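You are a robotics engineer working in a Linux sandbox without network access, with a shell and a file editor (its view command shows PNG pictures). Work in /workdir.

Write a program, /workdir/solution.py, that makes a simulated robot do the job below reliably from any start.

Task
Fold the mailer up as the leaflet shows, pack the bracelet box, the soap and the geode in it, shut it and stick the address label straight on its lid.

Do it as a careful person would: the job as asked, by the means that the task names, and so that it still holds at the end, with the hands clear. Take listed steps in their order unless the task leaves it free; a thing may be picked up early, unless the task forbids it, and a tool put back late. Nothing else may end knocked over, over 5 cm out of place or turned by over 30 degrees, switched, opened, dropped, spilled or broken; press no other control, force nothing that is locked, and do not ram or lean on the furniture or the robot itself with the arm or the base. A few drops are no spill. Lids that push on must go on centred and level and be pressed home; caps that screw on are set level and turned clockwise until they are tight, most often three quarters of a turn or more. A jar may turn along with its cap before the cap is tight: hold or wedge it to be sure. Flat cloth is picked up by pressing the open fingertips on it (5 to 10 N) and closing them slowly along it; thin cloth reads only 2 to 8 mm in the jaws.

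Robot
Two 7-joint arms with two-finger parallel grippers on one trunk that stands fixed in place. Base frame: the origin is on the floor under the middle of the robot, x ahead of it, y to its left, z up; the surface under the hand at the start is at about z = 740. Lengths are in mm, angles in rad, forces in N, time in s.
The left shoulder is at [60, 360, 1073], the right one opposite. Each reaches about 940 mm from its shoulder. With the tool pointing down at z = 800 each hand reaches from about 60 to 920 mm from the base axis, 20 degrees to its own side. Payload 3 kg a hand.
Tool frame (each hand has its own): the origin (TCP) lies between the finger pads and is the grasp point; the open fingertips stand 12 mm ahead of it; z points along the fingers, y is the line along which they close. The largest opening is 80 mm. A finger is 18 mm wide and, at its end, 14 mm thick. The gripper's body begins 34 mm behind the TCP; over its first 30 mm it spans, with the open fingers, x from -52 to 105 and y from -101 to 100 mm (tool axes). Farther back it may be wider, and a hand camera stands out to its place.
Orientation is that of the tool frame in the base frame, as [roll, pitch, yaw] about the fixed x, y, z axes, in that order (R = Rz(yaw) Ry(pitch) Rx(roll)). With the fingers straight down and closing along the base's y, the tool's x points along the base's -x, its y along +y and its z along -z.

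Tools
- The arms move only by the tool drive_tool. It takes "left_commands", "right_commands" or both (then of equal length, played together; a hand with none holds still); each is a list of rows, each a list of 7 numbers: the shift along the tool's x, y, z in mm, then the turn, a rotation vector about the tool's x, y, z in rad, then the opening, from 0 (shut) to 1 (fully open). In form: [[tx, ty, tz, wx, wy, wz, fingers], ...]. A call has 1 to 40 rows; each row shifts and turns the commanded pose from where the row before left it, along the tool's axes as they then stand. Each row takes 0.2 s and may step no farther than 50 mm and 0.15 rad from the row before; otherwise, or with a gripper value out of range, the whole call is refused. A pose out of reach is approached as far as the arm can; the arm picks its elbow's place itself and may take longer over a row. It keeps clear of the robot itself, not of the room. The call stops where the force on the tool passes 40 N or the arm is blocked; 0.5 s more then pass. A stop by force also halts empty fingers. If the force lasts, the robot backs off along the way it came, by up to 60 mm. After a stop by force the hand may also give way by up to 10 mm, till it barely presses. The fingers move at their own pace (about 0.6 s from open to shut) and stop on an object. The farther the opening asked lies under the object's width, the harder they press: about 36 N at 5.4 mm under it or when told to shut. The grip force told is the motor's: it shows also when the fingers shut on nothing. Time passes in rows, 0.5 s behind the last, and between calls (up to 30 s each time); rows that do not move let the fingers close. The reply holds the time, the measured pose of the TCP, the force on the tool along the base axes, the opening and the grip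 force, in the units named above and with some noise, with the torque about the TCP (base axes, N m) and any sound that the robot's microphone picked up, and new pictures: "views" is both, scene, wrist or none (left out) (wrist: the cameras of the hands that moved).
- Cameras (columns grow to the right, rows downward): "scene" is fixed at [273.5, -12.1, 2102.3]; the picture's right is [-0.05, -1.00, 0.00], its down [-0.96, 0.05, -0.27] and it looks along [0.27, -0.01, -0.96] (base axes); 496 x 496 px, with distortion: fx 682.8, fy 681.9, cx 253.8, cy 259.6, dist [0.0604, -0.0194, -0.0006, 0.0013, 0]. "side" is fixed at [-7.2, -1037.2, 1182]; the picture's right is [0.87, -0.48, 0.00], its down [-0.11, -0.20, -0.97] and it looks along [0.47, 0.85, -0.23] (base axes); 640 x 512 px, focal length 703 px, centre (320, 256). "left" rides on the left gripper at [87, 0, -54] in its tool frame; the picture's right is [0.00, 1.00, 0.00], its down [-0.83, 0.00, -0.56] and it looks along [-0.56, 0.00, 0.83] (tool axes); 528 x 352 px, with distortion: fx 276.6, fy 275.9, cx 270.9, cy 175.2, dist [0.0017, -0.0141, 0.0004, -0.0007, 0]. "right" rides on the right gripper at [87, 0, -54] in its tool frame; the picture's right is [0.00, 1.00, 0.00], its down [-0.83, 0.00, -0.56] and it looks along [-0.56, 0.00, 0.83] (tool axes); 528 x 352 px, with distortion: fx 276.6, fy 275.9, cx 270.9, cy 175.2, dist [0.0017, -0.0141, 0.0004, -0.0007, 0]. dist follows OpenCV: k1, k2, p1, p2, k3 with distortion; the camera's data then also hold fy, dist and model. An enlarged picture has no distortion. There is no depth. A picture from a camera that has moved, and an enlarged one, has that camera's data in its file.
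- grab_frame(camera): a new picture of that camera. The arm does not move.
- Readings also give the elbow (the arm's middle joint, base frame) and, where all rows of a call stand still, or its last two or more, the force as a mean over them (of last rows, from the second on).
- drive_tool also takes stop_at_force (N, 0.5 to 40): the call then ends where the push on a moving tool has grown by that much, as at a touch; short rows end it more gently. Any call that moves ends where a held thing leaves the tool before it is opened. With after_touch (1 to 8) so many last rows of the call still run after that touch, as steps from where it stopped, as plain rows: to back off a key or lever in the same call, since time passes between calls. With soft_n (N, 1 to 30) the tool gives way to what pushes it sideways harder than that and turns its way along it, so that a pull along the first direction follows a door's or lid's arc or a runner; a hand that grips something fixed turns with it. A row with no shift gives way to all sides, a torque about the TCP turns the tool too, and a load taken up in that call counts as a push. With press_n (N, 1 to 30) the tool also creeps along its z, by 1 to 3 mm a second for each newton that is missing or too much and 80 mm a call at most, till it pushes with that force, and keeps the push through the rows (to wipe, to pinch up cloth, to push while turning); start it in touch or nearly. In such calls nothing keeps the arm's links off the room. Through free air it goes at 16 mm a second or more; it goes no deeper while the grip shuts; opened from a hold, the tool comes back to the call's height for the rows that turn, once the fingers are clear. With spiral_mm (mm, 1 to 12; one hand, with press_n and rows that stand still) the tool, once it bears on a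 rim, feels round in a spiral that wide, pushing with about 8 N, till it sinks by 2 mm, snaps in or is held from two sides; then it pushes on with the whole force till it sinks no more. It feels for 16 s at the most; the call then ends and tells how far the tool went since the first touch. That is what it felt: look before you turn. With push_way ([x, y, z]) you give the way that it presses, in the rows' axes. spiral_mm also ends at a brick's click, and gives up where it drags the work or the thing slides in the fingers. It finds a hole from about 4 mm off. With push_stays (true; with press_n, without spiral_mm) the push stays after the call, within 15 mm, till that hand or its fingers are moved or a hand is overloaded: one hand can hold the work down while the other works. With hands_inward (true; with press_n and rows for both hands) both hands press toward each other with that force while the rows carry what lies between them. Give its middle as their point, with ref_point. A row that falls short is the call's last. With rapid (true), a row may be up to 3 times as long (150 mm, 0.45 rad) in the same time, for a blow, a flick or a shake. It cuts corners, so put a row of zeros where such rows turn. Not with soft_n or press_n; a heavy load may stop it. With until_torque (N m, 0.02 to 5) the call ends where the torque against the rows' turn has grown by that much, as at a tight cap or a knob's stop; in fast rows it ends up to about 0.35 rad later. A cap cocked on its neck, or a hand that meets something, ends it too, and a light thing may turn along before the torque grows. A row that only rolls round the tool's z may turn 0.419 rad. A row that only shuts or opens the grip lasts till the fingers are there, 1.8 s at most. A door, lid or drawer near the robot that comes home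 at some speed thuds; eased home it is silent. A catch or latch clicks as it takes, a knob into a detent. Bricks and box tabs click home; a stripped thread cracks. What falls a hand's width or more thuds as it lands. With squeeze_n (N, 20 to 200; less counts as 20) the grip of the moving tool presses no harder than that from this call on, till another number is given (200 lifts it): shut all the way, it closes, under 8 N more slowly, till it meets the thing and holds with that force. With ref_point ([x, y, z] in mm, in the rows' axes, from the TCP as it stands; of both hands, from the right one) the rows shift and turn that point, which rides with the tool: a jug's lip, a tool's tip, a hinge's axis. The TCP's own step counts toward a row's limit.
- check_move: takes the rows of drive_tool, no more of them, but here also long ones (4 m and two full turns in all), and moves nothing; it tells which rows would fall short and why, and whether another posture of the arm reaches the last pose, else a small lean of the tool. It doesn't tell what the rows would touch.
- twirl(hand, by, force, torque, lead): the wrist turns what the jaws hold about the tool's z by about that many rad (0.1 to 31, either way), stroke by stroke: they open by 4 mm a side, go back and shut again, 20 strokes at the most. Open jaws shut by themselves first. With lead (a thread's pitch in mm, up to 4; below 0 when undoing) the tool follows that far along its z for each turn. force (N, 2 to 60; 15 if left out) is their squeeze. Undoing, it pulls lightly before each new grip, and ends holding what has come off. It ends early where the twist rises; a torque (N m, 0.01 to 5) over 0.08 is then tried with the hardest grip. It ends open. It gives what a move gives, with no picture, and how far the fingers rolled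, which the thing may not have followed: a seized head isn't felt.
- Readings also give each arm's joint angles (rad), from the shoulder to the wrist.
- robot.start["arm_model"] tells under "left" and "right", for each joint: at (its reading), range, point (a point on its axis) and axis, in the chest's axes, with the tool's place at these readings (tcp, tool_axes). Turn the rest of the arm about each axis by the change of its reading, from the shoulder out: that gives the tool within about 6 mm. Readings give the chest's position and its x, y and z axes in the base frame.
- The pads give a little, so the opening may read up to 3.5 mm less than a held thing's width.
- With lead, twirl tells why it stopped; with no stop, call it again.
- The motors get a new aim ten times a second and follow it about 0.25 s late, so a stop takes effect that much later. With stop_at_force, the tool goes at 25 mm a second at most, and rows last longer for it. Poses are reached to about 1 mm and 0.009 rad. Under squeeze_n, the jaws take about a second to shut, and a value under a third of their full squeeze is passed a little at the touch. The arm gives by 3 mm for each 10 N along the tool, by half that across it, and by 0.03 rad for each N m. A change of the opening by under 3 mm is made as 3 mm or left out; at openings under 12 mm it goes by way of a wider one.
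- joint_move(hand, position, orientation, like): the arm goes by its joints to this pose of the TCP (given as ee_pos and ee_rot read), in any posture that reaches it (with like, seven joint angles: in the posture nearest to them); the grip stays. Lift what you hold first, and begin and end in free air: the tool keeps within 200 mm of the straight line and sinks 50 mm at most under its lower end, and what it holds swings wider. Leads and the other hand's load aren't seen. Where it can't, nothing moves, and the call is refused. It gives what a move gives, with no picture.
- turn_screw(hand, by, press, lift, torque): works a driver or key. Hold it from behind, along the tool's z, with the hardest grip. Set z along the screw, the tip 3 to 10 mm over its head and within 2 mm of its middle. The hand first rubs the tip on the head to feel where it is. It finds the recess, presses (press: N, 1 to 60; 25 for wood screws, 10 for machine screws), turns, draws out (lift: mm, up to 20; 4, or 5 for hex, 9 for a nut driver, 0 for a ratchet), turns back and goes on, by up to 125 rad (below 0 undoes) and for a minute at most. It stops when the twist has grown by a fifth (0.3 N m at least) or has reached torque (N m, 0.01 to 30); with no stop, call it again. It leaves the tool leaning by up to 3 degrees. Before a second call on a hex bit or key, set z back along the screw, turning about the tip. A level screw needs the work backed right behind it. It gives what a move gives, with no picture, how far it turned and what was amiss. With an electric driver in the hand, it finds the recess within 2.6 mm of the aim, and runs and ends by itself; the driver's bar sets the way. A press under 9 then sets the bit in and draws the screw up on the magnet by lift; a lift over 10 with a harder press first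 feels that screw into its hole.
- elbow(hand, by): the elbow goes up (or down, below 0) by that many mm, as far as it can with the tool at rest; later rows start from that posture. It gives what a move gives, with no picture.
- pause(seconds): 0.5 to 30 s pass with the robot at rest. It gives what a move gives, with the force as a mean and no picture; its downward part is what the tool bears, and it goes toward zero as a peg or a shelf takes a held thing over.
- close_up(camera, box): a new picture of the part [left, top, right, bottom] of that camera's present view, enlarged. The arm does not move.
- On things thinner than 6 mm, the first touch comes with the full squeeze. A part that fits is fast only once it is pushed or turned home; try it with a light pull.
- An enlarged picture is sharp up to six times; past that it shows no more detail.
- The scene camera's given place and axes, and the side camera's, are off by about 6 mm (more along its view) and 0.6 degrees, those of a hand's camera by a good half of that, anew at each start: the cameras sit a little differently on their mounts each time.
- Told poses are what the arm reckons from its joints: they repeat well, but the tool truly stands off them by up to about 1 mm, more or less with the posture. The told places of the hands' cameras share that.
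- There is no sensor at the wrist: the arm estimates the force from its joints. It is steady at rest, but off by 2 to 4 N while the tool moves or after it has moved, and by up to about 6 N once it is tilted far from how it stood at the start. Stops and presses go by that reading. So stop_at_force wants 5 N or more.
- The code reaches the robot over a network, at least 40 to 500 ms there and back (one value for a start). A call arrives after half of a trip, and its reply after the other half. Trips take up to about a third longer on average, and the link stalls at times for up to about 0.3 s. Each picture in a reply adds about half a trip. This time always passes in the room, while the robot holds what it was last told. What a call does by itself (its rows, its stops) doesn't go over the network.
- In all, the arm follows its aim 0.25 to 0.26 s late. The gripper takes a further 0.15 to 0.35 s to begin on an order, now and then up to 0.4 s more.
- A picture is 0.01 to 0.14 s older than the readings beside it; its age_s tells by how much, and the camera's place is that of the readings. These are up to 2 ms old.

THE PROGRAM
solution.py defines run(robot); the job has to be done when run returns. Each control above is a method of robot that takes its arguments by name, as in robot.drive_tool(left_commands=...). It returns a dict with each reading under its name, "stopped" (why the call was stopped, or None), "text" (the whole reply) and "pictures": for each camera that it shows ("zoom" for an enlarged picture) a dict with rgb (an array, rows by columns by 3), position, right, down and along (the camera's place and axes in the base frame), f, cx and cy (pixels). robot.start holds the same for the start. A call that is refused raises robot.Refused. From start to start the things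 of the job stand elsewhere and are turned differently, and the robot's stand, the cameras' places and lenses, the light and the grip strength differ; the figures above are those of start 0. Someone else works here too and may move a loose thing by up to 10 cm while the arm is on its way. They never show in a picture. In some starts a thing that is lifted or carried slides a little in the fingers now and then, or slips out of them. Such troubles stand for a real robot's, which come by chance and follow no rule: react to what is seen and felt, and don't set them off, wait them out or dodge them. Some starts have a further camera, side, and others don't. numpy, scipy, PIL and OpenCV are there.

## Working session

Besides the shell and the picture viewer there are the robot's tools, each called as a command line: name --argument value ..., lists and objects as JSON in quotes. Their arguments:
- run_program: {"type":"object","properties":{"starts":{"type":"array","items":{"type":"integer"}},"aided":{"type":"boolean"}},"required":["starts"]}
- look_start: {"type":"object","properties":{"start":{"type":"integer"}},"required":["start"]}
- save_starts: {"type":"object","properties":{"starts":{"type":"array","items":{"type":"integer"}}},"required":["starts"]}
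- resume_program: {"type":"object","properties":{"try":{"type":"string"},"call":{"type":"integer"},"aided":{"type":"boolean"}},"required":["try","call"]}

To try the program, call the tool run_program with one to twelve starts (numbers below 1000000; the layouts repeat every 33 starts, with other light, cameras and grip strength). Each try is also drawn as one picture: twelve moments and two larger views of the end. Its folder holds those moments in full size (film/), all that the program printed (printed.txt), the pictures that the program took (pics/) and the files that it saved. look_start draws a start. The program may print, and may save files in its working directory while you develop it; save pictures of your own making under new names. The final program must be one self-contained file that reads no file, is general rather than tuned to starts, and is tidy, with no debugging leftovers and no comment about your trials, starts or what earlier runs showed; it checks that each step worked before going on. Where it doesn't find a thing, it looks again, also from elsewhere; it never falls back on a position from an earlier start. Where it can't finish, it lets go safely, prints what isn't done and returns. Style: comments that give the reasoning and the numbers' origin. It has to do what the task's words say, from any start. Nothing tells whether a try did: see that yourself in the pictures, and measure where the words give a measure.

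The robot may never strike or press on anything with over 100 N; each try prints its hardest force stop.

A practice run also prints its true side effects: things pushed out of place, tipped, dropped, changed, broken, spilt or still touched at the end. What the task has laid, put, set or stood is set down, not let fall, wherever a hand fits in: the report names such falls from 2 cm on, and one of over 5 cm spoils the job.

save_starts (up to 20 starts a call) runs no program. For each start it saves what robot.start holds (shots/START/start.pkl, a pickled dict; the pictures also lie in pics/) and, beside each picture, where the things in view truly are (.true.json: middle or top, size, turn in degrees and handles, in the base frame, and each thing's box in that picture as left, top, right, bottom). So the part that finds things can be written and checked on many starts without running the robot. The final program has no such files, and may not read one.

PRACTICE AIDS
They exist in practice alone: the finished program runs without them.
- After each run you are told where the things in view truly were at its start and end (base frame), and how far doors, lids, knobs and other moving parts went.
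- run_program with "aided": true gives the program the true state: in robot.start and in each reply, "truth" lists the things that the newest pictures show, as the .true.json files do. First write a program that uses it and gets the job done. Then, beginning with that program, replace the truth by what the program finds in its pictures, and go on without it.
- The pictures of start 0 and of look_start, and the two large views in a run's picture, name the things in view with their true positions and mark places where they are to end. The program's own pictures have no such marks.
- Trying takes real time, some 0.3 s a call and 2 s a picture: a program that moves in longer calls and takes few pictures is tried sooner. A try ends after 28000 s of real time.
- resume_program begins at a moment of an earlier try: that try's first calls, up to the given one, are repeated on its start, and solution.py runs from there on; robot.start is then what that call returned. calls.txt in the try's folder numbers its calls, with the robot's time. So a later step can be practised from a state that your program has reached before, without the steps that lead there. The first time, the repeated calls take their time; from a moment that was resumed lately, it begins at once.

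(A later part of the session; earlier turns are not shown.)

```bash
cd /workdir && cat src/d_plan.py src/f_run.py; cat dev/build.py
```

```text
# ---------------------------------------------------------------- hand poses in the mailer's frame

LID_CREASE = np.array([54., 59.])       # (v, z) of the lid's crease once the back wall stands
LID_TOP, WALL_TOP = 60.5, 61.
EARS = {1: 'back ear', -1: 'front ear'}
FLAP = ('outer', 'top', 'inner')        # the parts of a side wall
EAR_CORNER = (114.3, 107.7)             # on the flat blank; the highest point of an ear whose wall leans out
PALM = 46.5                             # from the fingertips
LID_LENGTH, TUCK_LENGTH, WALL_LENGTH = 104., 51.3, 57.5
SQUEEZE_JAWS = {'left': 0., 'right': 80.}
LABEL_PLACE = np.array([10., 2.])       # the leaflet shows the label a little right of the lid's middle
LABEL_ON_LID = flat(*LABEL_PLACE, 90, LID_TOP)


def holding(v, toward, lean):
    """Open fingertips on the flat card at v, the hand leant out of the way toward +v or -v."""
    return tip([0, v, CARD], down(90 * toward, 90 * toward, lean), x=8)


def underneath(v, z, toward, lean):
    """The upper edge of open fingertips at (v, z), reaching in under a panel from +v or -v."""
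    return tip([0, v, z], down(90 * toward, 90 * toward, lean), x=-8)


def at_edge(crease, way, length, angle, push):
    """The flat outer side of an open finger against the cut edge of a panel that stands at `angle`, aimed `push` into it."""
    radius = length - push
    point = [25, crease + way * (radius * cos(angle) + .9 * sin(angle)), CARD / 2 + radius * sin(angle) - .9 * cos(angle)]
    return finger_edge(point, down(180), [0, -way], 80)


def under_front(angle, lean, overlap, length=WALL_LENGTH):
    """Fingers under the front wall, `overlap` past its edge."""
    edge = np.array([-54 - length * cos(angle) - 1.5 * sin(angle), 1.5 + length * sin(angle) - 1.5 * cos(angle)])
    slope = max(angle, 90 - lean)
    return underneath(*(edge + overlap * np.array([cos(slope), -sin(slope)])), -1, lean)


def under_back(angle, radius, most=50):
    """Fingers at an angle and radius about the back wall's crease, leant as far as the camera clears the table."""
    height = radius * sin(angle)
    return underneath(54 + radius * cos(angle), height, 1, min(most, ramp(height, 11, 24, 45, 43, 58, 50)))


def behind_ear(s, angle, gap=0.):
    """Closed fingers behind the back ear on side s, leant so as to dodge the lid's wing.

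    They rise with the ear: on a level path they would swing the wall forward, and with it the wing against the hand.
    Leant farther toward the robot, the hand would line up with its forearm, and the wrist could flip."""
    camera, lean_to, lean, z, offset = (np.interp(angle, (0, 45, 90, 135), values) for values in (
        (-55, -68, -82, -90), (-18, -14, -22, -45), (43, 37, 24, 15), (31, 39, 42, 26), (21, 16, 15, 15)))
    if s < 0:
        camera, lean_to = 180 - camera, 180 - lean_to
    u, v = np.array([90, 54 + .14 * z]) + 38 * unit(-angle) + (offset + gap) * unit(90 - angle)
    return tip([s * u, v, z], down(camera, lean_to, lean))


def astride_ear(s, angle):
    """Fingers astride the front ear on side s, near its tip so that they clear the wall when it is overfolded.

    They hold the wall 5 degrees off square, which keeps the ear's lower edge off the base."""
    way = 90 - s * (90 - angle)
    return pose([s * 90, -54, CARD / 2], rotation([5, 0, 0])) @ tip([*(38 * unit(way)), 32.5], down(way + 180))


def on_side(s, u, v, z):
    """Fingertips that press down on side s, the hand turned and leant to leave room for the other one."""
    return tip([s * u, v, z], down(90 - 90 * s, 90 - 90 * s, 8))


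def beside_flap(s, u, z, lean=0., opening=80., v=0.):
    """The inward finger's outer edge at (u, z) on side s, the hand leant outward."""
    return finger_edge([s * u, v, z], down(-90, 90 - 90 * s, lean), [-s, 0], opening)


def past_flap_tip(outer, top, inner, overlap, lean):
    """(u, z) of a finger that lies against a side flap with these folds, `overlap` past its tip."""
    total = outer + top + inner
    return (np.array([93, 1.5]) + 58 * unit(outer) + 7 * unit(outer + top) + 55.2 * unit(total)
            + 1.5 * unit(total - 90) - overlap * unit(max(total, 90 - lean)))


def at_wing(s, angle, gap=0.):
    """Closed fingers, coming from the side, with their corner 37 mm out on a wing of the upright lid."""
    radius = ramp(angle, 0, 36, 30, 30, 60, 26, 90, 27, 120, 36, 150, 41)
    offset = ramp(angle, 0, 15.5, 30, 14, 60, 9, 90, 3, 120, 9, 150, 14) + gap
    point = np.array([81.3, 56]) + radius * unit(-angle) + offset * unit(90 - angle)
    return tip([s * point[0], point[1], 122], down(90 - 90 * s, 90 - 90 * s, 70))


def astride_nose(rise, tuck, opening=None, lean=None):
    """One fingertip on the lid, which stands `rise` over shut, and one on the tuck flap. Also gives the opening."""
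    def way(angle):
        return unit(180 - angle)
    on_lid = LID_CREASE + 75 * way(rise) + 1.5 * way(rise + 90)
    on_tuck = LID_CREASE + LID_LENGTH * way(rise) + 22 * way(rise - tuck) + 1.5 * way(rise - tuck + 90)
    opening = np.linalg.norm(on_lid - on_tuck) if opening is None else opening
    lean = bearing(on_lid - on_tuck) if lean is None else lean
    return tip([0, *(on_lid - opening / 2 * unit(lean))], down(180, -90, lean)), opening


def at_label(skew, back, z, lean=52):
    """In the label's frame: the right hand at its near right corner, turned `skew` from its length toward the robot.

    19 mm before the feeder the lower finger clears the peel bar; leant 52 degrees the hand clears the table."""
    return tip([*([-19, -30] + back * unit(-90 - skew)), z], down(180 - skew, -90 - skew, lean))


def laying_label(skew, height, back=0.):
    """The right hand with the label's corner `height` over the lid and its far end at its place."""
    free = np.array([76, -42]) @ unit(-skew)        # how far the label stands out of the fingers
    corner = LABEL_PLACE + [32, -19] + (np.sqrt(free ** 2 - height ** 2) - free + back) * unit(-skew)
    return tip([*corner, LID_TOP + height], down(-90 - skew, -skew, 59))


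# ---------------------------------------------------------------- where to work

def stance(poses, outline):
    return np.vstack([balls_at(P, opening) for P, opening in poses] + [np.c_[outline, np.zeros(len(outline))]])


# The farthest that hands and card stand out while the front and back walls are folded (lid to the left) ...
WALL_STANCE = stance([(at_edge(-54, -1, WALL_LENGTH, 0, -8), 80), (under_front(17, 26, 8, 72), 80),
                      (under_front(70, 35, 10, 75), 80), (at_edge(215.5, 1, TUCK_LENGTH, 0, -8), 80),
                      (underneath(285, 12, 1, 24), 80)], BLANK_POINTS)
# ... while the ears and side walls are (lid away from the robot), with the circle that the flaps sweep in the turn to there ...
SIDE_STANCE = stance([(P, opening) for s in SIDE for P, opening in (
    (moved(behind_ear(s, 0, 16), [25 * s, 0, 0]), 0), (behind_ear(s, 45), 0), (beside_flap(s, 224, 0), 80),
    (beside_flap(s, 225, 52, 15, v=-14), 80))],
    [[*(222 * unit(a)), 0] for a in (*range(-10, 110, 6), *range(170, 290, 6))])
# ... and while the box is packed, shut and labelled.
LID_STANCE = stance([(moved(at_wing(s, angle, 15), [u * s, 0, 0]), 0) for s in SIDE for angle in (0, 80) for u in (0, 45)]
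                    + [(laying_label(0, 18, back), 13) for back in (0, 50)],
                    [[135 * s, v, 0] for s in SIDE for v in (-75, 110)])


def stance_gap(room, balls, frame):
    return (room.fixed_gaps(apply(frame, balls[:, :3])) - balls[:, 3]).min()


def work_place(room, balls, yaw, liked_y, ys):
    """The place on the table, within both arms' reach, that leaves the stance the most room."""
    nearest = max(470., room.edge + 75)
    liked_x = np.clip(room.edge + 130, 520, 570)

    def worth(place):
        gap = stance_gap(room, balls, flat(*place, yaw))
        return min(gap, 20) + .25 * min(gap, 45) - .05 * abs(place[0] - liked_x) - .04 * abs(place[1] - liked_y)
    x, y = max(((x, y) for x in np.arange(nearest, max(nearest, 610) + 1, 10) for y in ys), key=worth)
    return {'x': x, 'y': float(y), 'yaw': float(yaw)}


def squeezes(sector):
    """Pairs of points on opposite edges (right hand's, left hand's) for a blank turned near `sector`."""
    if sector % 180:
        pairs = [((u, v), (-u, v)) for u, v in ((139.2, 78), (213.2, 0), (130.4, 175), (139.2, -78))]
    else:
        pairs = [((s * a, -111.5), (s * b, v)) for a, b, v in ((28, 28, 266.8), (50, 106, 202)) for s in SIDE]
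    return [pair if sector in (-90, 0) else pair[::-1] for pair in pairs]


def squeezing(pair, push):
    """Both hands' poses with a finger's flat side on the table against each of a pair of edges.

    The right hand reaches over the card with open jaws and uses its outer finger: that keeps its body off the feeder.
    Both lean a little, since a fingertip that comes down flat jars the arm."""
    across = bearing(np.subtract(pair[1], pair[0]))
    return {'right': tip([*(pair[0] + push * unit(across)), .7], down(across + 90, across + 180, 3), y=-40),
            'left': tip([*(pair[1] - push * unit(across)), 0], down(across + 90, across + 180, 2), y=-14)}


def squeeze_stance(pair):
    return stance([(P, SQUEEZE_JAWS[hand]) for hand, P in squeezing(pair, -9).items()], BLANK_POINTS[::2])


def between(a, b, count):
    """Frames of a blank that slides and turns about its centre of area from state a to state b."""
    centre = np.array([0, 60., 0])
    start, end = (apply(frame_of(state), centre) for state in (a, b))
    turn = wrap(b['yaw'] - a['yaw'])
    return [flat(*(start + t * (end - start))[:2], a['yaw'] + t * turn) @ pose(-centre) for t in np.linspace(0, 1, count)]


def slide_cost(room, frames, pair, mind_goods):
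    balls = squeeze_stance(pair)
    points = np.array([apply(frame, balls[:, :3]) for frame in frames])
    gaps = np.minimum(room.fixed_gaps(points), room.goods_gaps(points)) if mind_goods else room.fixed_gaps(points)
    margins = [(gaps - balls[:, 3]).min(1), np.array([apply(frame, [0, 60, 0])[0] for frame in frames]) - room.edge - 35]
    for (hand, P), point in zip(squeezing(pair, -9).items(), pair):
        finger = np.array([apply(frame, [*point, 0])[0] for frame in frames])
        middle = np.array([(frame @ P)[:2, 3] for frame in frames])
        # Fingers stay on the table, in front of the trunk and within the 814 mm that an upright hand reaches.
        margins += [finger - room.edge + 5, middle[:, 0] - 310, 800 - np.linalg.norm(middle - SHOULDER[hand], axis=1)]
    margins = np.array(margins)
    return (np.maximum(30 - margins, 0) ** 2 + 30 * np.maximum(6 - margins, 0) ** 2).sum(0).mean()


def plan_slides(room, start, goal, mind_goods=True):
    """Slides (pair of edges, end state) that take the flat blank to the goal, a quarter turn at most each."""
    yaw = wrap(start['yaw'])
    sign = int(np.sign(yaw))
    sectors = [sign * turn for turn in range(90 * int(np.ceil(max(abs(yaw) - 58, 0) / 90)), -1, -90)]

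    def leg(a, b, sector, count):
        frames = between(a, b, count)
        cost, pair = min((slide_cost(room, frames, pair, mind_goods) + 10 * rank, pair)
                         for rank, pair in enumerate(squeezes(sector)))
        return cost + .002 * ((a['x'] - b['x']) ** 2 + (a['y'] - b['y']) ** 2), pair

    ways = [(0., start, [])]
    for sector in sectors:
        stops = [goal]
        if sector:
            stops = [{'x': x, 'y': y, 'yaw': sector - sign * turn} for turn in (35, 45, 55)
                     for x in room.edge + np.arange(60, 320, 30) for y in np.arange(-160., 240, 30)]
            stops = sorted(stops, key=lambda stop: leg(stop, stop, sector, 1)[0] + leg(stop, stop, sector - sign * 90, 1)[0] + .001 * sum(
                (stop[k] - end[k]) ** 2 for k in 'xy' for end in (start, goal)))[:14]
        reached = []
        for stop in stops:
            options = [(cost, slides, leg(at, stop, sector, 9)) for cost, at, slides in ways]
            cost, slides, (more, pair) = min(options, key=lambda option: option[0] + option[2][0])
            reached.append((cost + more, stop, slides + [(pair, stop)]))
        ways = reached
    return ways[0][2]


def work_places(room):
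    """Where the walls, the sides and the lid are folded. The feeder and the room's other things decide."""
    return {'walls': work_place(room, WALL_STANCE, 0, -70, range(-130, 150, 10)),
            'sides': work_place(room, SIDE_STANCE, -90, 30, range(-30, 210, 10)),
            'lid': work_place(room, LID_STANCE, -90, 30, range(-30, 210, 10))}


def ground_in_use(room, slides, places):
    """Distance of each place of the room's grid from where card or a low part of a hand will pass."""
    used = np.zeros(room.GRID.shape[:2], np.uint8)

    def mark(frame, balls):
        cells = (apply(frame, balls[:, :3])[:, 1::-1] - room.GRID[0, 0, 1::-1]) / room.CELL
        cv2.fillConvexPoly(used, cv2.convexHull(np.int32(cells[balls[:, 3] == 0])), 1)
        for cell, ball in zip(cells, balls):
            if ball[2] - ball[3] < 32:
                cv2.circle(used, tuple(int(c) for c in cell), int(ball[3] / room.CELL + 1), 1, -1)
    at = room.mailer
    mark(frame_of(at), stance([], BLANK_POINTS))
    for pair, stop in slides:
        for frame in between(at, stop, 9):
            mark(frame, squeeze_stance(pair))
        at = stop
    for place, balls in zip(places.values(), (WALL_STANCE, SIDE_STANCE, LID_STANCE)):
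        mark(frame_of(place), balls)
    return ndimage.distance_transform_edt(used == 0) * room.CELL


def parking_place(room, name, near, in_use):
    """Bare table out of the work's way, well within the left arm's reach and clear of the other goods."""
    points = room.GRID
    reach = np.linalg.norm(points[..., :2] - SHOULDER['left'], axis=-1)
    radius = np.hypot(*GOODS[name][:2]) / 2
    margin = np.minimum.reduce([
        in_use - radius, room.fixed_gaps(points) - 100, room.goods_gaps(points, name) - radius - 15,
        points[..., 0] - room.edge - radius + 10, 780 - reach, points[..., 0] - 330])
    worth = np.minimum(margin, 30) - .01 * np.linalg.norm(points[..., :2] - near, axis=-1)
    return points[np.unravel_index(np.argmax(worth), worth.shape)][:2]


def run(robot):
    job = Job(robot)
    steps = job.steps()
    for index, step in enumerate(steps):
        if not job.attempt(*step):
            with suppress(Trouble, robot.Refused):
                job.recover()
            print('Not done:', ', '.join(what for what, *_ in steps[index:]))
            return
    print('Done: the mailer is folded, packed, shut and labelled.')
"""build.py [final] | [run=NNN step=K] [last=K] [tries=N] [trace=a,b]"""
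import sys,glob,pickle,base64
src=''.join(open(f).read()+'\n' for f in sorted(glob.glob('/workdir/src/[a-f]_*.py')))
import re
src=re.sub(r'\n{4,}','\n\n\n',src).rstrip()+'\n'
if 'final' not in sys.argv:
    a=dict(x.split('=') for x in sys.argv[1:])
    state,first='',0
    if 'run' in a:
        d="/workdir/runs/"+a["run"].replace("/","_start") if "/" in a["run"] else glob.glob("/workdir/runs/"+a["run"]+"_*")[0]
        raw=open(f"{d}/state_{a['step']}.pkl",'rb').read(); first=pickle.loads(raw)['call']; state=base64.b64encode(raw).decode()
        print('resume',d.split('/')[-1],first)
    src+=f"\nFIRST_CALL={first}\nSHIFT={a.get('shift',0)}\nLAST_STEP={a.get('last',99)}\nMAX_TRIES={a.get('tries',9)}\nTRACE={[t for t in a.get('trace','').split(',') if t]}\nSPLIT={[t for t in a.get('split','').split(',') if t]}\nSTATE={state!r}\nARM_MODEL={pickle.load(open('/workdir/shots/0/start.pkl','rb'))['arm_model']!r}\n"+open('/workdir/dev/z_dev.py').read()+('\n'+open('/workdir/dev/'+a['exp']+'.py').read() if 'exp' in a else '')
compile(src,'solution.py','exec')
open('/workdir/solution.py','w').write(src)
```

```bash
cd /workdir && sed -n 1,450p src/e_steps.py
```

```text
# ---------------------------------------------------------------- the job

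# Where each good is set down (u, v), how high the fingertips then are, and whether it is held across its length.
# The knuckles must stay 3 mm off the side walls, the hand's body over them, and the fingers over the bracelet box.
PACKING = {'bracelet box': (-24., 3., 20.5, False), 'soap': (22., 28., 25., True), 'geode': (25., -18., 25., True)}
PACKING_LEAN = 12.                      # toward the robot, so that the hand stays off the open lid
SIDE_VIEW = (105, 46, 420)
LOW_VIEW = (90, 32, 330)                # shows a lid that stands ajar
ROLLING_ELBOWS = 100.                   # the hands work farther apart on the side walls than on the others
TOUCH = 8.                              # N, twice the error of the force reading in motion
SEATED = 1.9                            # tabs that miss their slots keep a wall 2.4 mm up; the arm's reading errs by 1 mm
GOODS_GRIP = 20.                        # N, the least there is: the bracelet box is a light carton


class Job:
    """The steps of the leaflet.

    A crease springs back to about 0.6 of the angle it was held at for five seconds, so whatever is to stand
    square is folded to 140 degrees or more. The box weighs little and follows any finger that slides on it,
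    so one hand holds it while the other folds, or the two push against each other."""

    def __init__(self, robot):
        self.robot = robot
        self.room = Room()
        self.arms = Arms(robot, self.room)
        self.cameras = {name: Camera(name) for name in ('scene', *HANDS)}
        self.overview = self.places = self.in_use = self.skew = None
        self.others = []                # what the mailer's state would be if the last moves have failed
        self.carried = None             # the good in the left hand and its pose in the tool frame
        self.loose = set()              # the creases whose angles are followed in the pictures
        self.creased = set()            # the ears that have been overfolded for the full time

    # ------------------------------------------------------------ looking

    def frame(self):
        return frame_of(self.room.mailer)

    def angle(self, name):
        return self.room.mailer.get(name, 0.)

    def is_at(self, place, distance, turn):
        x, y, yaw = (self.room.mailer[key] - value for key, value in self.places[place].items())
        return np.hypot(x, y) < distance and abs(wrap(yaw)) < turn

    def expect(self, changes):
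        """Notes what a move should have done. The next look weighs that against the state before it."""
        self.others = self.others or [self.room.mailer]
        self.room.mailer = {**self.room.mailer, **changes}
        self.loose |= set(changes) & set(PANELS)

    def view(self, camera, around=None):
        """A new picture; for the scene camera, of the 700 mm around a place if one is given."""
        if around is None:
            picture = self.robot.grab_frame(camera=camera)['pictures'][camera]
        else:
            pixel, depth = self.overview.project(around)
            size = np.array(self.overview.shape[::-1]) - 1
            half = min(350 * self.overview.focal[0] / depth, size.min() / 2)
            pixel = np.clip(pixel, half, size - half)
            picture = self.robot.close_up(camera=camera, box=[int(c) for c in (*pixel - half, *pixel + half)])['pictures']['zoom']
        return View(picture, self.cameras[camera], np.vstack([self.arms.balls(hand, False) for hand in HANDS]))

    def stand_by(self, **places):
        """Takes hands to where their cameras see the mailer: bearing on the hand's own side, elevation, distance."""
        target = middle_of(self.room.mailer) * [1, 1, 0] + [0, 0, TABLE + 45]
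        self.arms.travel({hand: camera_pose(hand, target, OUTWARD[hand] * turn, *rest) for hand, (turn, *rest) in places.items()},
                         {hand: 80. for hand in places if self.arms.load[hand] is None})
        for hand in places:
            self.arms.straighten(hand)

    def look(self, hands=HANDS, held=False, also=None):
        """Measures the mailer anew. Where the other hand holds it, only its folds can have changed."""
        spread = {name: 3. if name.endswith('top') else 12. for name in sorted(self.loose)}     # a wall's top is too narrow to see
        spread.update({} if held else {'x': 12., 'y': 12., 'yaw': 5.})
        more = []
        if also:
            self.stand_by(**dict.fromkeys(hands, also))
            more = [self.view(hand) for hand in hands]
        for place in (SIDE_VIEW, (125, 52, 420), (85, 56, 420)):
            self.stand_by(**dict.fromkeys(hands, place))
            views = [self.view('scene', middle_of(self.room.mailer))] + [self.view(hand) for hand in hands] + more
            guesses = [self.room.mailer] + self.others
            if not self.loose:
                guesses += filter(None, [find_blank(views)])
            state = follow(views, guesses, spread)
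            if state:
                self.room.mailer, self.others = state, []
                return views
        raise Trouble('the mailer is not seen as it should be')

    def scan(self):
        """Pictures of the whole table, each set from elsewhere than the last."""
        for x, y, turn in ((430, 330, 180), (420, 180, 200), (520, 470, 150), (600, 260, 180)):
            self.arms.travel({hand: tip([x, OUTWARD[hand] * y, TABLE + 320], down(OUTWARD[hand] * turn)) for hand in HANDS},
                             dict.fromkeys(HANDS, 80.))
            yield [self.view(camera) for camera in self.cameras]

    def note_good(self, name, views):
        place = spot_good(views, name)
        if place is not None:
            seen = [frame for frame in (measure_good(view, name, place) for view in views[::-1]) if frame is not None]
            self.room.goods[name] = seen[0] if seen else flat(*place, 0)
        return place is not None

    def survey(self, attempt):
        """Finds everything, and corrects the cameras' places on the flat blank, seen from several sides."""
        room, cameras = self.room, list(self.cameras.values())
        spread = {'x': 20., 'y': 20., 'yaw': 5.}
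        for views in self.scan():
            self.overview = views[0]
            blank = find_blank(views)
            if blank:
                break
        else:
            raise Trouble('the mailer is not found')
        room.mailer = fit_edges(views, blank, spread, cameras)[0]
        far, aside, near, behind = (90, 38, 470), (70, 45, 430), (140, 58, 230), (180, 66, 420)
        for left, right in ((behind, far), (near, aside), (far, behind), (aside, near), (SIDE_VIEW, SIDE_VIEW)):
            self.stand_by(left=left, right=right)
            views += [self.view(hand) for hand in HANDS]
        views.append(self.view('scene'))
        room.mailer = fit_edges(views, room.mailer, spread, cameras)[0]
        if min(agreement([view], room.mailer) for view in views[3:]) < .85:
            raise Trouble('the mailer moved while it was being measured')
        scans = self.scan()
        while True:
            labels = [label for label in map(find_label, views) if label is not None]
            if all([self.note_good(name, views) for name in GOODS]) and labels:
                break
            more = next(scans, None)
            if more is None:
                raise Trouble('not all of the goods and the label are found')
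            views += more
        room.label = max(labels, key=lambda a: sum(np.linalg.norm((a - b)[:2, 3]) < 25 for b in labels))      # most views agree on it
        room.chart(views)
        self.places = work_places(room)
        return True

    # ------------------------------------------------------------ the goods

    def grasp_of(self, name, good, packing):
        """The pose and opening with the most room around the fingers."""
        lengthwise = packing and PACKING[name][3]
        arm = good[:2, 3] - SHOULDER['left']
        lean = ramp(np.linalg.norm(arm), 770, 0, 815, 8, 900, 28)       # leaning back gains reach
        options = []
        for camera in bearing(good[:, int(lengthwise)]) + np.array([90, 270]):
            R = down(camera, camera, PACKING_LEAN) if packing and not self.in_box(good) else down(camera, bearing(-arm), lean)
            P = tip([*good[:2, 3], TABLE + (17.5 if self.in_box(good) else 9)], R)
            for spare in (22, 12):
                opening = min(80., GOODS[name][lengthwise] + spare)
                balls = balls_at(P, opening)
                gap = (np.minimum(self.room.goods_gaps(balls[:, :3], name), self.room.fixed_gaps(balls[:, :3])) - balls[:, 3]).min()
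                options.append((min(gap, 6) + spare / 10 - max(abs(wrap(camera - 170)) - 80, 0), P, opening))
        return max(options, key=lambda option: option[0])[1:]

    def in_box(self, good):
        u, v = (np.linalg.inv(self.frame()) @ good)[:2, 3]
        return self.angle('front') > 45 and abs(u) < 85 and abs(v) < 53

    def seek_good(self, name):
        for views in self.scan():
            if self.note_good(name, views):
                return
        raise Trouble(f'the {name} is not found')

    def sight(self, name, packing):
        """Follows a good with the left hand till its camera has it straight below, and gives the good's pose."""
        room = self.room
        if name not in room.goods:
            self.seek_good(name)
        for height in (120, 120, 150, 100, 170):
            thought = room.goods[name]
            self.arms.travel({'left': raised(self.grasp_of(name, thought, packing)[0], height + 60 * self.in_box(thought))}, {'left': 80.})
            good = measure_good(self.view('left'), name, thought[:2, 3])
            if good is None:
                self.seek_good(name)
                continue
            room.goods[name] = good
            if np.linalg.norm(good[:2, 3] - thought[:2, 3]) < 15 and abs(wrap(bearing(good[:, 0]) - bearing(thought[:, 0]), -90, 180)) < 35:
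                return good
        raise Trouble(f'the {name} is not seen well enough to be taken')

    def take(self, name, packing):
        """Picks a good up with the left hand. It may be moved meanwhile, so the last look is from just over it."""
        room, arms = self.room, self.arms
        for _ in range(2):
            good = self.sight(name, packing)
            grasp, opening = self.grasp_of(name, good, packing)
            del room.goods[name]
            arms.travel({'left': raised(grasp, 70 if self.in_box(good) else 35)}, {'left': opening})
            last = measure_good(self.view('left'), name, good[:2, 3])
            if last is not None and np.linalg.norm(last[:2, 3] - good[:2, 3]) < 10:
                break
            room.goods[name] = good
        room.goods.pop(name, None)
        arms.move({'left': grasp}, 5, stop_at_force=TOUCH)
        arms.grip('left', 0., squeeze_n=GOODS_GRIP)
        if not GOODS[name][0] - 8 < arms.opening('left') < GOODS[name][1] + 8:
            arms.grip('left', opening)
            raise Trouble(f'the {name} is not in the jaws')
        held = np.linalg.inv(grasp) @ good
        self.carried = name, held
        arms.load['left'] = np.c_[apply(held, [[0, s * (GOODS[name][1] / 2 - 22), 14] for s in SIDE]), [28, 28]]
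        arms.move({'left': raised(grasp, 75 if self.in_box(good) else 50)})

    def put(self, path, early):
        """Brings the carried good down along the path, or till it touches, and opens the jaws just enough.

        A good that has slid down in the fingers touches sooner. More than `early` mm sooner, it has met something else."""
        arms, above = self.arms, self.arms.aim['left'][2, 3]
        if self.has_slipped():
            raise Trouble(f'the {self.carried[0]} slipped out of the fingers')
        try:
            arms.move({'left': path}, 5, stop_at_force=TOUCH)
        except Knock:
            if arms.pose('left')[2, 3] > path[-1][2, 3] + early:
                raise
        arms.load['left'] = self.carried = None
        arms.grip('left', arms.opening('left') + 8)
        arms.move({'left': raised(arms.aim['left'], above - arms.aim['left'][2, 3])})

    def has_slipped(self):
        return self.arms.opening('left') < GOODS[self.carried[0]][0] - 8

    def park(self):
        """Sets the carried good down out of the way, turned so that the hand can take it again with its camera toward the robot."""
        (name, held), arms = self.carried, self.arms
        spot = parking_place(self.room, name, arms.pose('left')[:2, 3], self.in_use)
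        yaws = (0, 180) if PACKING[name][3] else (90, -90)
        place = min((flat(*spot, yaw) for yaw in yaws), key=lambda frame: (frame @ np.linalg.inv(held))[:2, 0] @ unit(-45))
        arms.travel({'left': raised(place @ np.linalg.inv(held), 40)})
        self.put([raised(place @ np.linalg.inv(held), 1)], 25)
        self.room.goods[name] = place

    def clear_ground(self, attempt):
        """Moves the goods that lie on the blank, in the way of the folding or at the end of the arm's reach."""
        room = self.room
        self.in_use = ground_in_use(room, plan_slides(room, room.mailer, self.places['walls'], False), self.places)
        for name in sorted(GOODS, key=lambda name: -room.goods[name][1, 3] if name in room.goods else -1e4):
            if name not in room.goods:
                self.seek_good(name)
            place = room.goods[name][:2, 3]
            cell = tuple(np.rint((place - room.GRID[0, 0, :2]) / room.CELL).astype(int))
            if self.in_use[cell] < np.hypot(*GOODS[name][:2]) / 2 + 12 or np.linalg.norm(place - SHOULDER['left']) > 765:
                self.take(name, False)
                self.park()
        self.look()
        return True

    def lies_well(self, name, good):
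        """Whether a good is in the box and clear of where the lid's wings and tuck flap come down."""
        short, long, _ = GOODS[name]
        outline = [[short / 2 * cos(a), long / 2 * sin(a), 0] for a in range(0, 360, 15)] if name == 'geode' else [
            [s * short / 2, t * long / 2, 0] for s in SIDE for t in SIDE]
        u, v, _ = apply(np.linalg.inv(self.frame()) @ good, outline).T
        return np.abs(u).max() < 81 and v.min() > -50 and v.max() < 60

    def pack(self, name):
        """The bracelet box goes on the left, the soap behind on the right and the geode in front of it."""
        room, arms = self.room, self.arms
        u, v, z, lengthwise = PACKING[name]
        self.stand_by(right=SIDE_VIEW)
        if name not in room.goods:
            self.seek_good(name)
        if self.lies_well(name, room.goods[name]):
            del room.goods[name]
            return True
        self.take(name, True)
        self.look(['right'])
        M = self.frame()
        # Each comes down 4 mm nearer the front than it is to lie, clear of the wall or good behind it.
        path = [M @ tip([u, v - back, z], down(-90, -90, PACKING_LEAN)) for back in (4 * lengthwise, 0)]
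        arms.travel({'left': raised(path[0], 70)})
        self.put(path, 13)              # the soap, the lowest of the goods, is 18 mm high
        if name == 'bracelet box':
            # With a finger on its left it could not be set near the wall, so it is pushed there.
            beside, there = (M @ tip([middle + GOODS[name][0] / 2 + 14, v, 17.5], down(-90)) for middle in (u + 7, -45))
            arms.travel({'left': raised(beside, 60)}, {'left': 0.})
            arms.move({'left': beside}, 5, stop_at_force=TOUCH)
            arms.move({'left': there}, 4)
            arms.move({'left': [moved(there, 5 * M[:3, 0]), raised(there, 60)]})
        arms.travel({'left': M @ tip([u, v + 25, 200], down(-90))}, {'left': 80.})
        good = measure_good(self.view('left'), name, apply(M, [u, v, 0])[:2], TABLE + CARD)
        if good is None:
            raise Trouble(f'the {name} is not seen in the box')
        if not self.lies_well(name, good):
            room.goods[name] = good
        return name not in room.goods

    # ------------------------------------------------------------ the flat blank

    def slide_blank(self, attempt):
        """Slides the blank between the two hands until its lid lies to the left.

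        Only so can the arms reach under the front wall and the lid, each from its own side."""
        room, arms = self.room, self.arms
        for _ in range(5):
            if self.is_at('walls', 10, 4):
                return True
            pair, stop = plan_slides(room, room.mailer, self.places['walls'])[0]
            M = self.frame()
            apart = {hand: M @ P for hand, P in squeezing(pair, -9).items()}
            arms.travel({hand: raised(P, 28) for hand, P in apart.items()}, SQUEEZE_JAWS)
            higher = arms.feel({hand: apart[hand] for hand, point in zip(apart, pair) if apply(M, [*point, 0])[0] > room.edge + 15})
            if max(higher.values(), default=0) > 2.2:
                raise Trouble('a finger came down on the card')

            def squeeze(frames, push, z=1.1):
                return {hand: [raised(frame @ P, z + higher.get(hand, .5)) for frame in frames]
                        for hand, P in squeezing(pair, push).items()}
            arms.move(squeeze([M], -9))
            arms.move(squeeze([M], 2.5), 3)                 # about 4 N from each side
            frames = between(room.mailer, stop, int(abs(wrap(stop['yaw'] - room.mailer['yaw'])) / 3) + 2)
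            self.expect(stop)
            arms.move(squeeze(frames, 2.5), 12)
            arms.move(squeeze(frames[-1:], -7), 4)
            arms.move(squeeze(frames[-1:], -7, 28))
            self.look()
        return False

    # ------------------------------------------------------------ front and back wall

    def hold(self, hand, place, depth, opening=80., pull=0., elbow=0.):
        """Presses the mailer on the table with about 2.3 N for each mm of depth, and pulls along v with 2 N for each mm.

        The table's friction bears only 9 N, so the pull takes up half of the push that is to come."""
        self.arms.travel({hand: raised(place, 28)}, {hand: opening}, elbow)
        self.arms.land({hand: place}, depth)
        if pull:
            self.arms.move({hand: moved(self.arms.aim[hand], pull * self.frame()[:3, 1])}, 1.5)

    def ease(self, hand, dz):
        """Aims a hand that presses at where it stands, `dz` higher."""
        self.arms.move({hand: raised(moved(self.arms.aim[hand], self.arms.give(hand)), dz)}, 4)

    def let_go(self, hand):
        self.ease(hand, 1)
        self.arms.move({hand: raised(self.arms.aim[hand], 26)})

    def lift_edge(self, hand, crease, way, length, attempt):
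        """No finger gets under flat card. So one presses on the cut edge and carries it up by friction,
        along the panel's own arc, to 46 degrees. The panel then stays some 20 degrees up."""
        arms, M = self.arms, self.frame()

        def at(angle, push):
            return M @ at_edge(crease, way, length, angle, push)
        arms.travel({hand: raised(at(0, -7), 28)}, {hand: 80.})
        M = raised(M, arms.feel({hand: raised(at(0, -7), -.6)})[hand] - .2)
        arms.move({hand: at(0, -7)})
        outward = way * M[:3, 1]
        for push in (3.5, 5, 6.5):
            arms.move({hand: at(0, push)}, 1.5)
            if arms.give(hand) @ outward > 1.5:
                break
        M = moved(M, outward * (arms.give(hand) @ outward - push))      # the edge is where the finger stopped
        push = min(4.2 + .5 * attempt, 5.2)                            # 9 N or more
        arms.move({hand: [at(angle, push) for angle in (0, 3, 7, 12, 18, 24, 30, 36, 41, 46 + 2 * attempt)]})
        arms.pause(2)
        arms.move({hand: [at(38, push), at(30, push), at(28, -10), raised(at(28, -14), 20)]})

    def fold_front(self, attempt):
        arms, M = self.arms, self.frame()
        self.hold('left', M @ holding(10, 1, 23), 11, pull=-2, elbow=ELBOWS_OUT)
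        if self.angle('front') < 14:
            self.lift_edge('right', -54, -1, WALL_LENGTH, attempt)
            self.expect({'front': 20.})
            self.look(['right'], held=True)
        if self.angle('front') >= 14:
            first = max(16.5, self.angle('front') - 10)
            arms.travel({'right': raised(M @ under_front(first, 26, 8, 74), 15)}, {'right': 80.}, ELBOWS_OUT)
            arms.move({'right': [M @ under_front(first, 26, 8, length) for length in (72, 58.5)]}, 5)
            self.expect({'front': 81.})
            arms.move({'right': [M @ under_front(angle, ramp(angle, 20, 26, 60, 35, 130, 40), ramp(angle, 20, 8, 140, 12))
                                 for angle in np.linspace(first + 6, 140, 17)]})
            arms.pause(5)
            arms.move({'right': [M @ under_front(angle, 35, 10) for angle in (130, 115, 100, 85, 70)] + [M @ under_front(62, 35, 0, 80)]})
        self.let_go('left')
        self.look()
        return self.angle('front') > 72

    def curl_tuck(self, attempt):
        """Raises the far end of the lid so that fingers get under it on their way to the back wall."""
        self.hold('right', self.frame() @ holding(155, -1, 22), 12, pull=2)
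        self.lift_edge('left', 215.5, 1, TUCK_LENGTH, attempt)
        self.expect({'tuck': 23.})
        self.let_go('right')
        self.look()
        return self.angle('tuck') > 16

    def fold_back(self, attempt):
        """Lifts the lid until the back wall's crease has taken a set, then pushes on the back wall itself.

        A finger that slides across a crease catches in it, so it lets go and starts again in between."""
        arms, M = self.arms, self.frame()

        def push(*points):
            arms.move({'left': [M @ under_back(*point) for point in points]}, 12)
        self.hold('right', M @ holding(-28, -1, 18), 12, pull=2, elbow=ELBOWS_OUT)
        if self.angle('back') < 33:
            if self.angle('back') < 12:
                arms.travel({'left': M @ underneath(287, 32, 1, 24)}, {'left': 80.}, ELBOWS_OUT)
                arms.move({'left': [M @ underneath(v, z, 1, 24) for v, z in ((276, 20), (273, 10), (260, 10))]}, 6)
            else:
                arms.travel({'left': M @ under_back(self.angle('back') - 6, 250)}, {'left': 80.}, ELBOWS_OUT)
            angles = [angle for angle in (5, 8, 12, 18, 24, *range(32, 89, 7)) if angle > self.angle('back') - 8]
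            self.expect({'back': 42., 'lid': 0., 'tuck': 22.})
            push(*((angle, ramp(angle, 5, 205, 12, 198, 30, 189, 60, 182)) for angle in angles))
            arms.pause(4)
            push(*((angle, 182) for angle in (78, 66, 54, 42, 32)), (26, 240))
            self.look(['left'], held=True)
        if self.angle('back') >= 33:
            nose = WALL_LENGTH * unit(self.angle('back')) + LID_LENGTH * unit(self.angle('back') + self.angle('lid'))
            first = min(bearing(nose) - 9, 45)
            arms.travel({'left': M @ under_back(first, 235)}, {'left': 80.}, ELBOWS_OUT)
            self.expect({'back': 74., 'lid': -22., 'tuck': 22.})
            push(*((angle, 125) for angle in np.linspace(first, 82, 8)), (84, 100, 45), (84, 72, 45), (92, 62, 45),
                 (100, 54, 45), (108, 52, 45), (116, 51, 45), (124, 50, 45), (131, 49, 42), (136, 48, 40))
            arms.pause(5)
            push(*((angle, 48, 42) for angle in (128, 115, 100, 85, 70)), (50, 70, 42), (30, 125), (22, 230))
        self.let_go('right')
        self.look()
        return self.angle('back') > 62 and self.angle('front') > 70

    def move_box(self, place):
        """Takes the front wall as a handle and draws the box to a work place, its lid away from the robot."""
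        room, arms = self.room, self.arms
        if self.is_at(place, 25, 8):
            return True
        handle = tip([25, -54, 43], down(180))       # card that covers the whole pad may cling to it when it is let go
        arms.travel({'left': rest_pose('left'), 'right': raised(self.frame() @ handle, 50)}, {'right': 60.})
        arms.move({'right': self.frame() @ handle}, 8)
        arms.grip('right', 0., squeeze_n=20)
        if arms.opening('right') < 1:
            raise Trouble('the front wall is not in the jaws')
        start, goal = room.mailer, self.places[place]
        self.expect(goal)
        turns = np.linspace(start['yaw'], goal['yaw'], int(abs(start['yaw'] - goal['yaw']) / 3) + 2)
        arms.move({'right': [flat(goal['x'], goal['y'], yaw) @ handle for yaw in turns]}, 12)
        arms.grip('right', 60.)
        arms.move({'right': raised(arms.aim['right'], 50)})
        self.look()
        return self.is_at(place, 25, 8)

    # ------------------------------------------------------------ ears and side walls

    def hold_flap(self, s):
        self.hold(HAND_ON[s], self.frame() @ tip([s * 178, 0, CARD], down(90 - 90 * s)), 12)

    def fold_ears(self, s):
```

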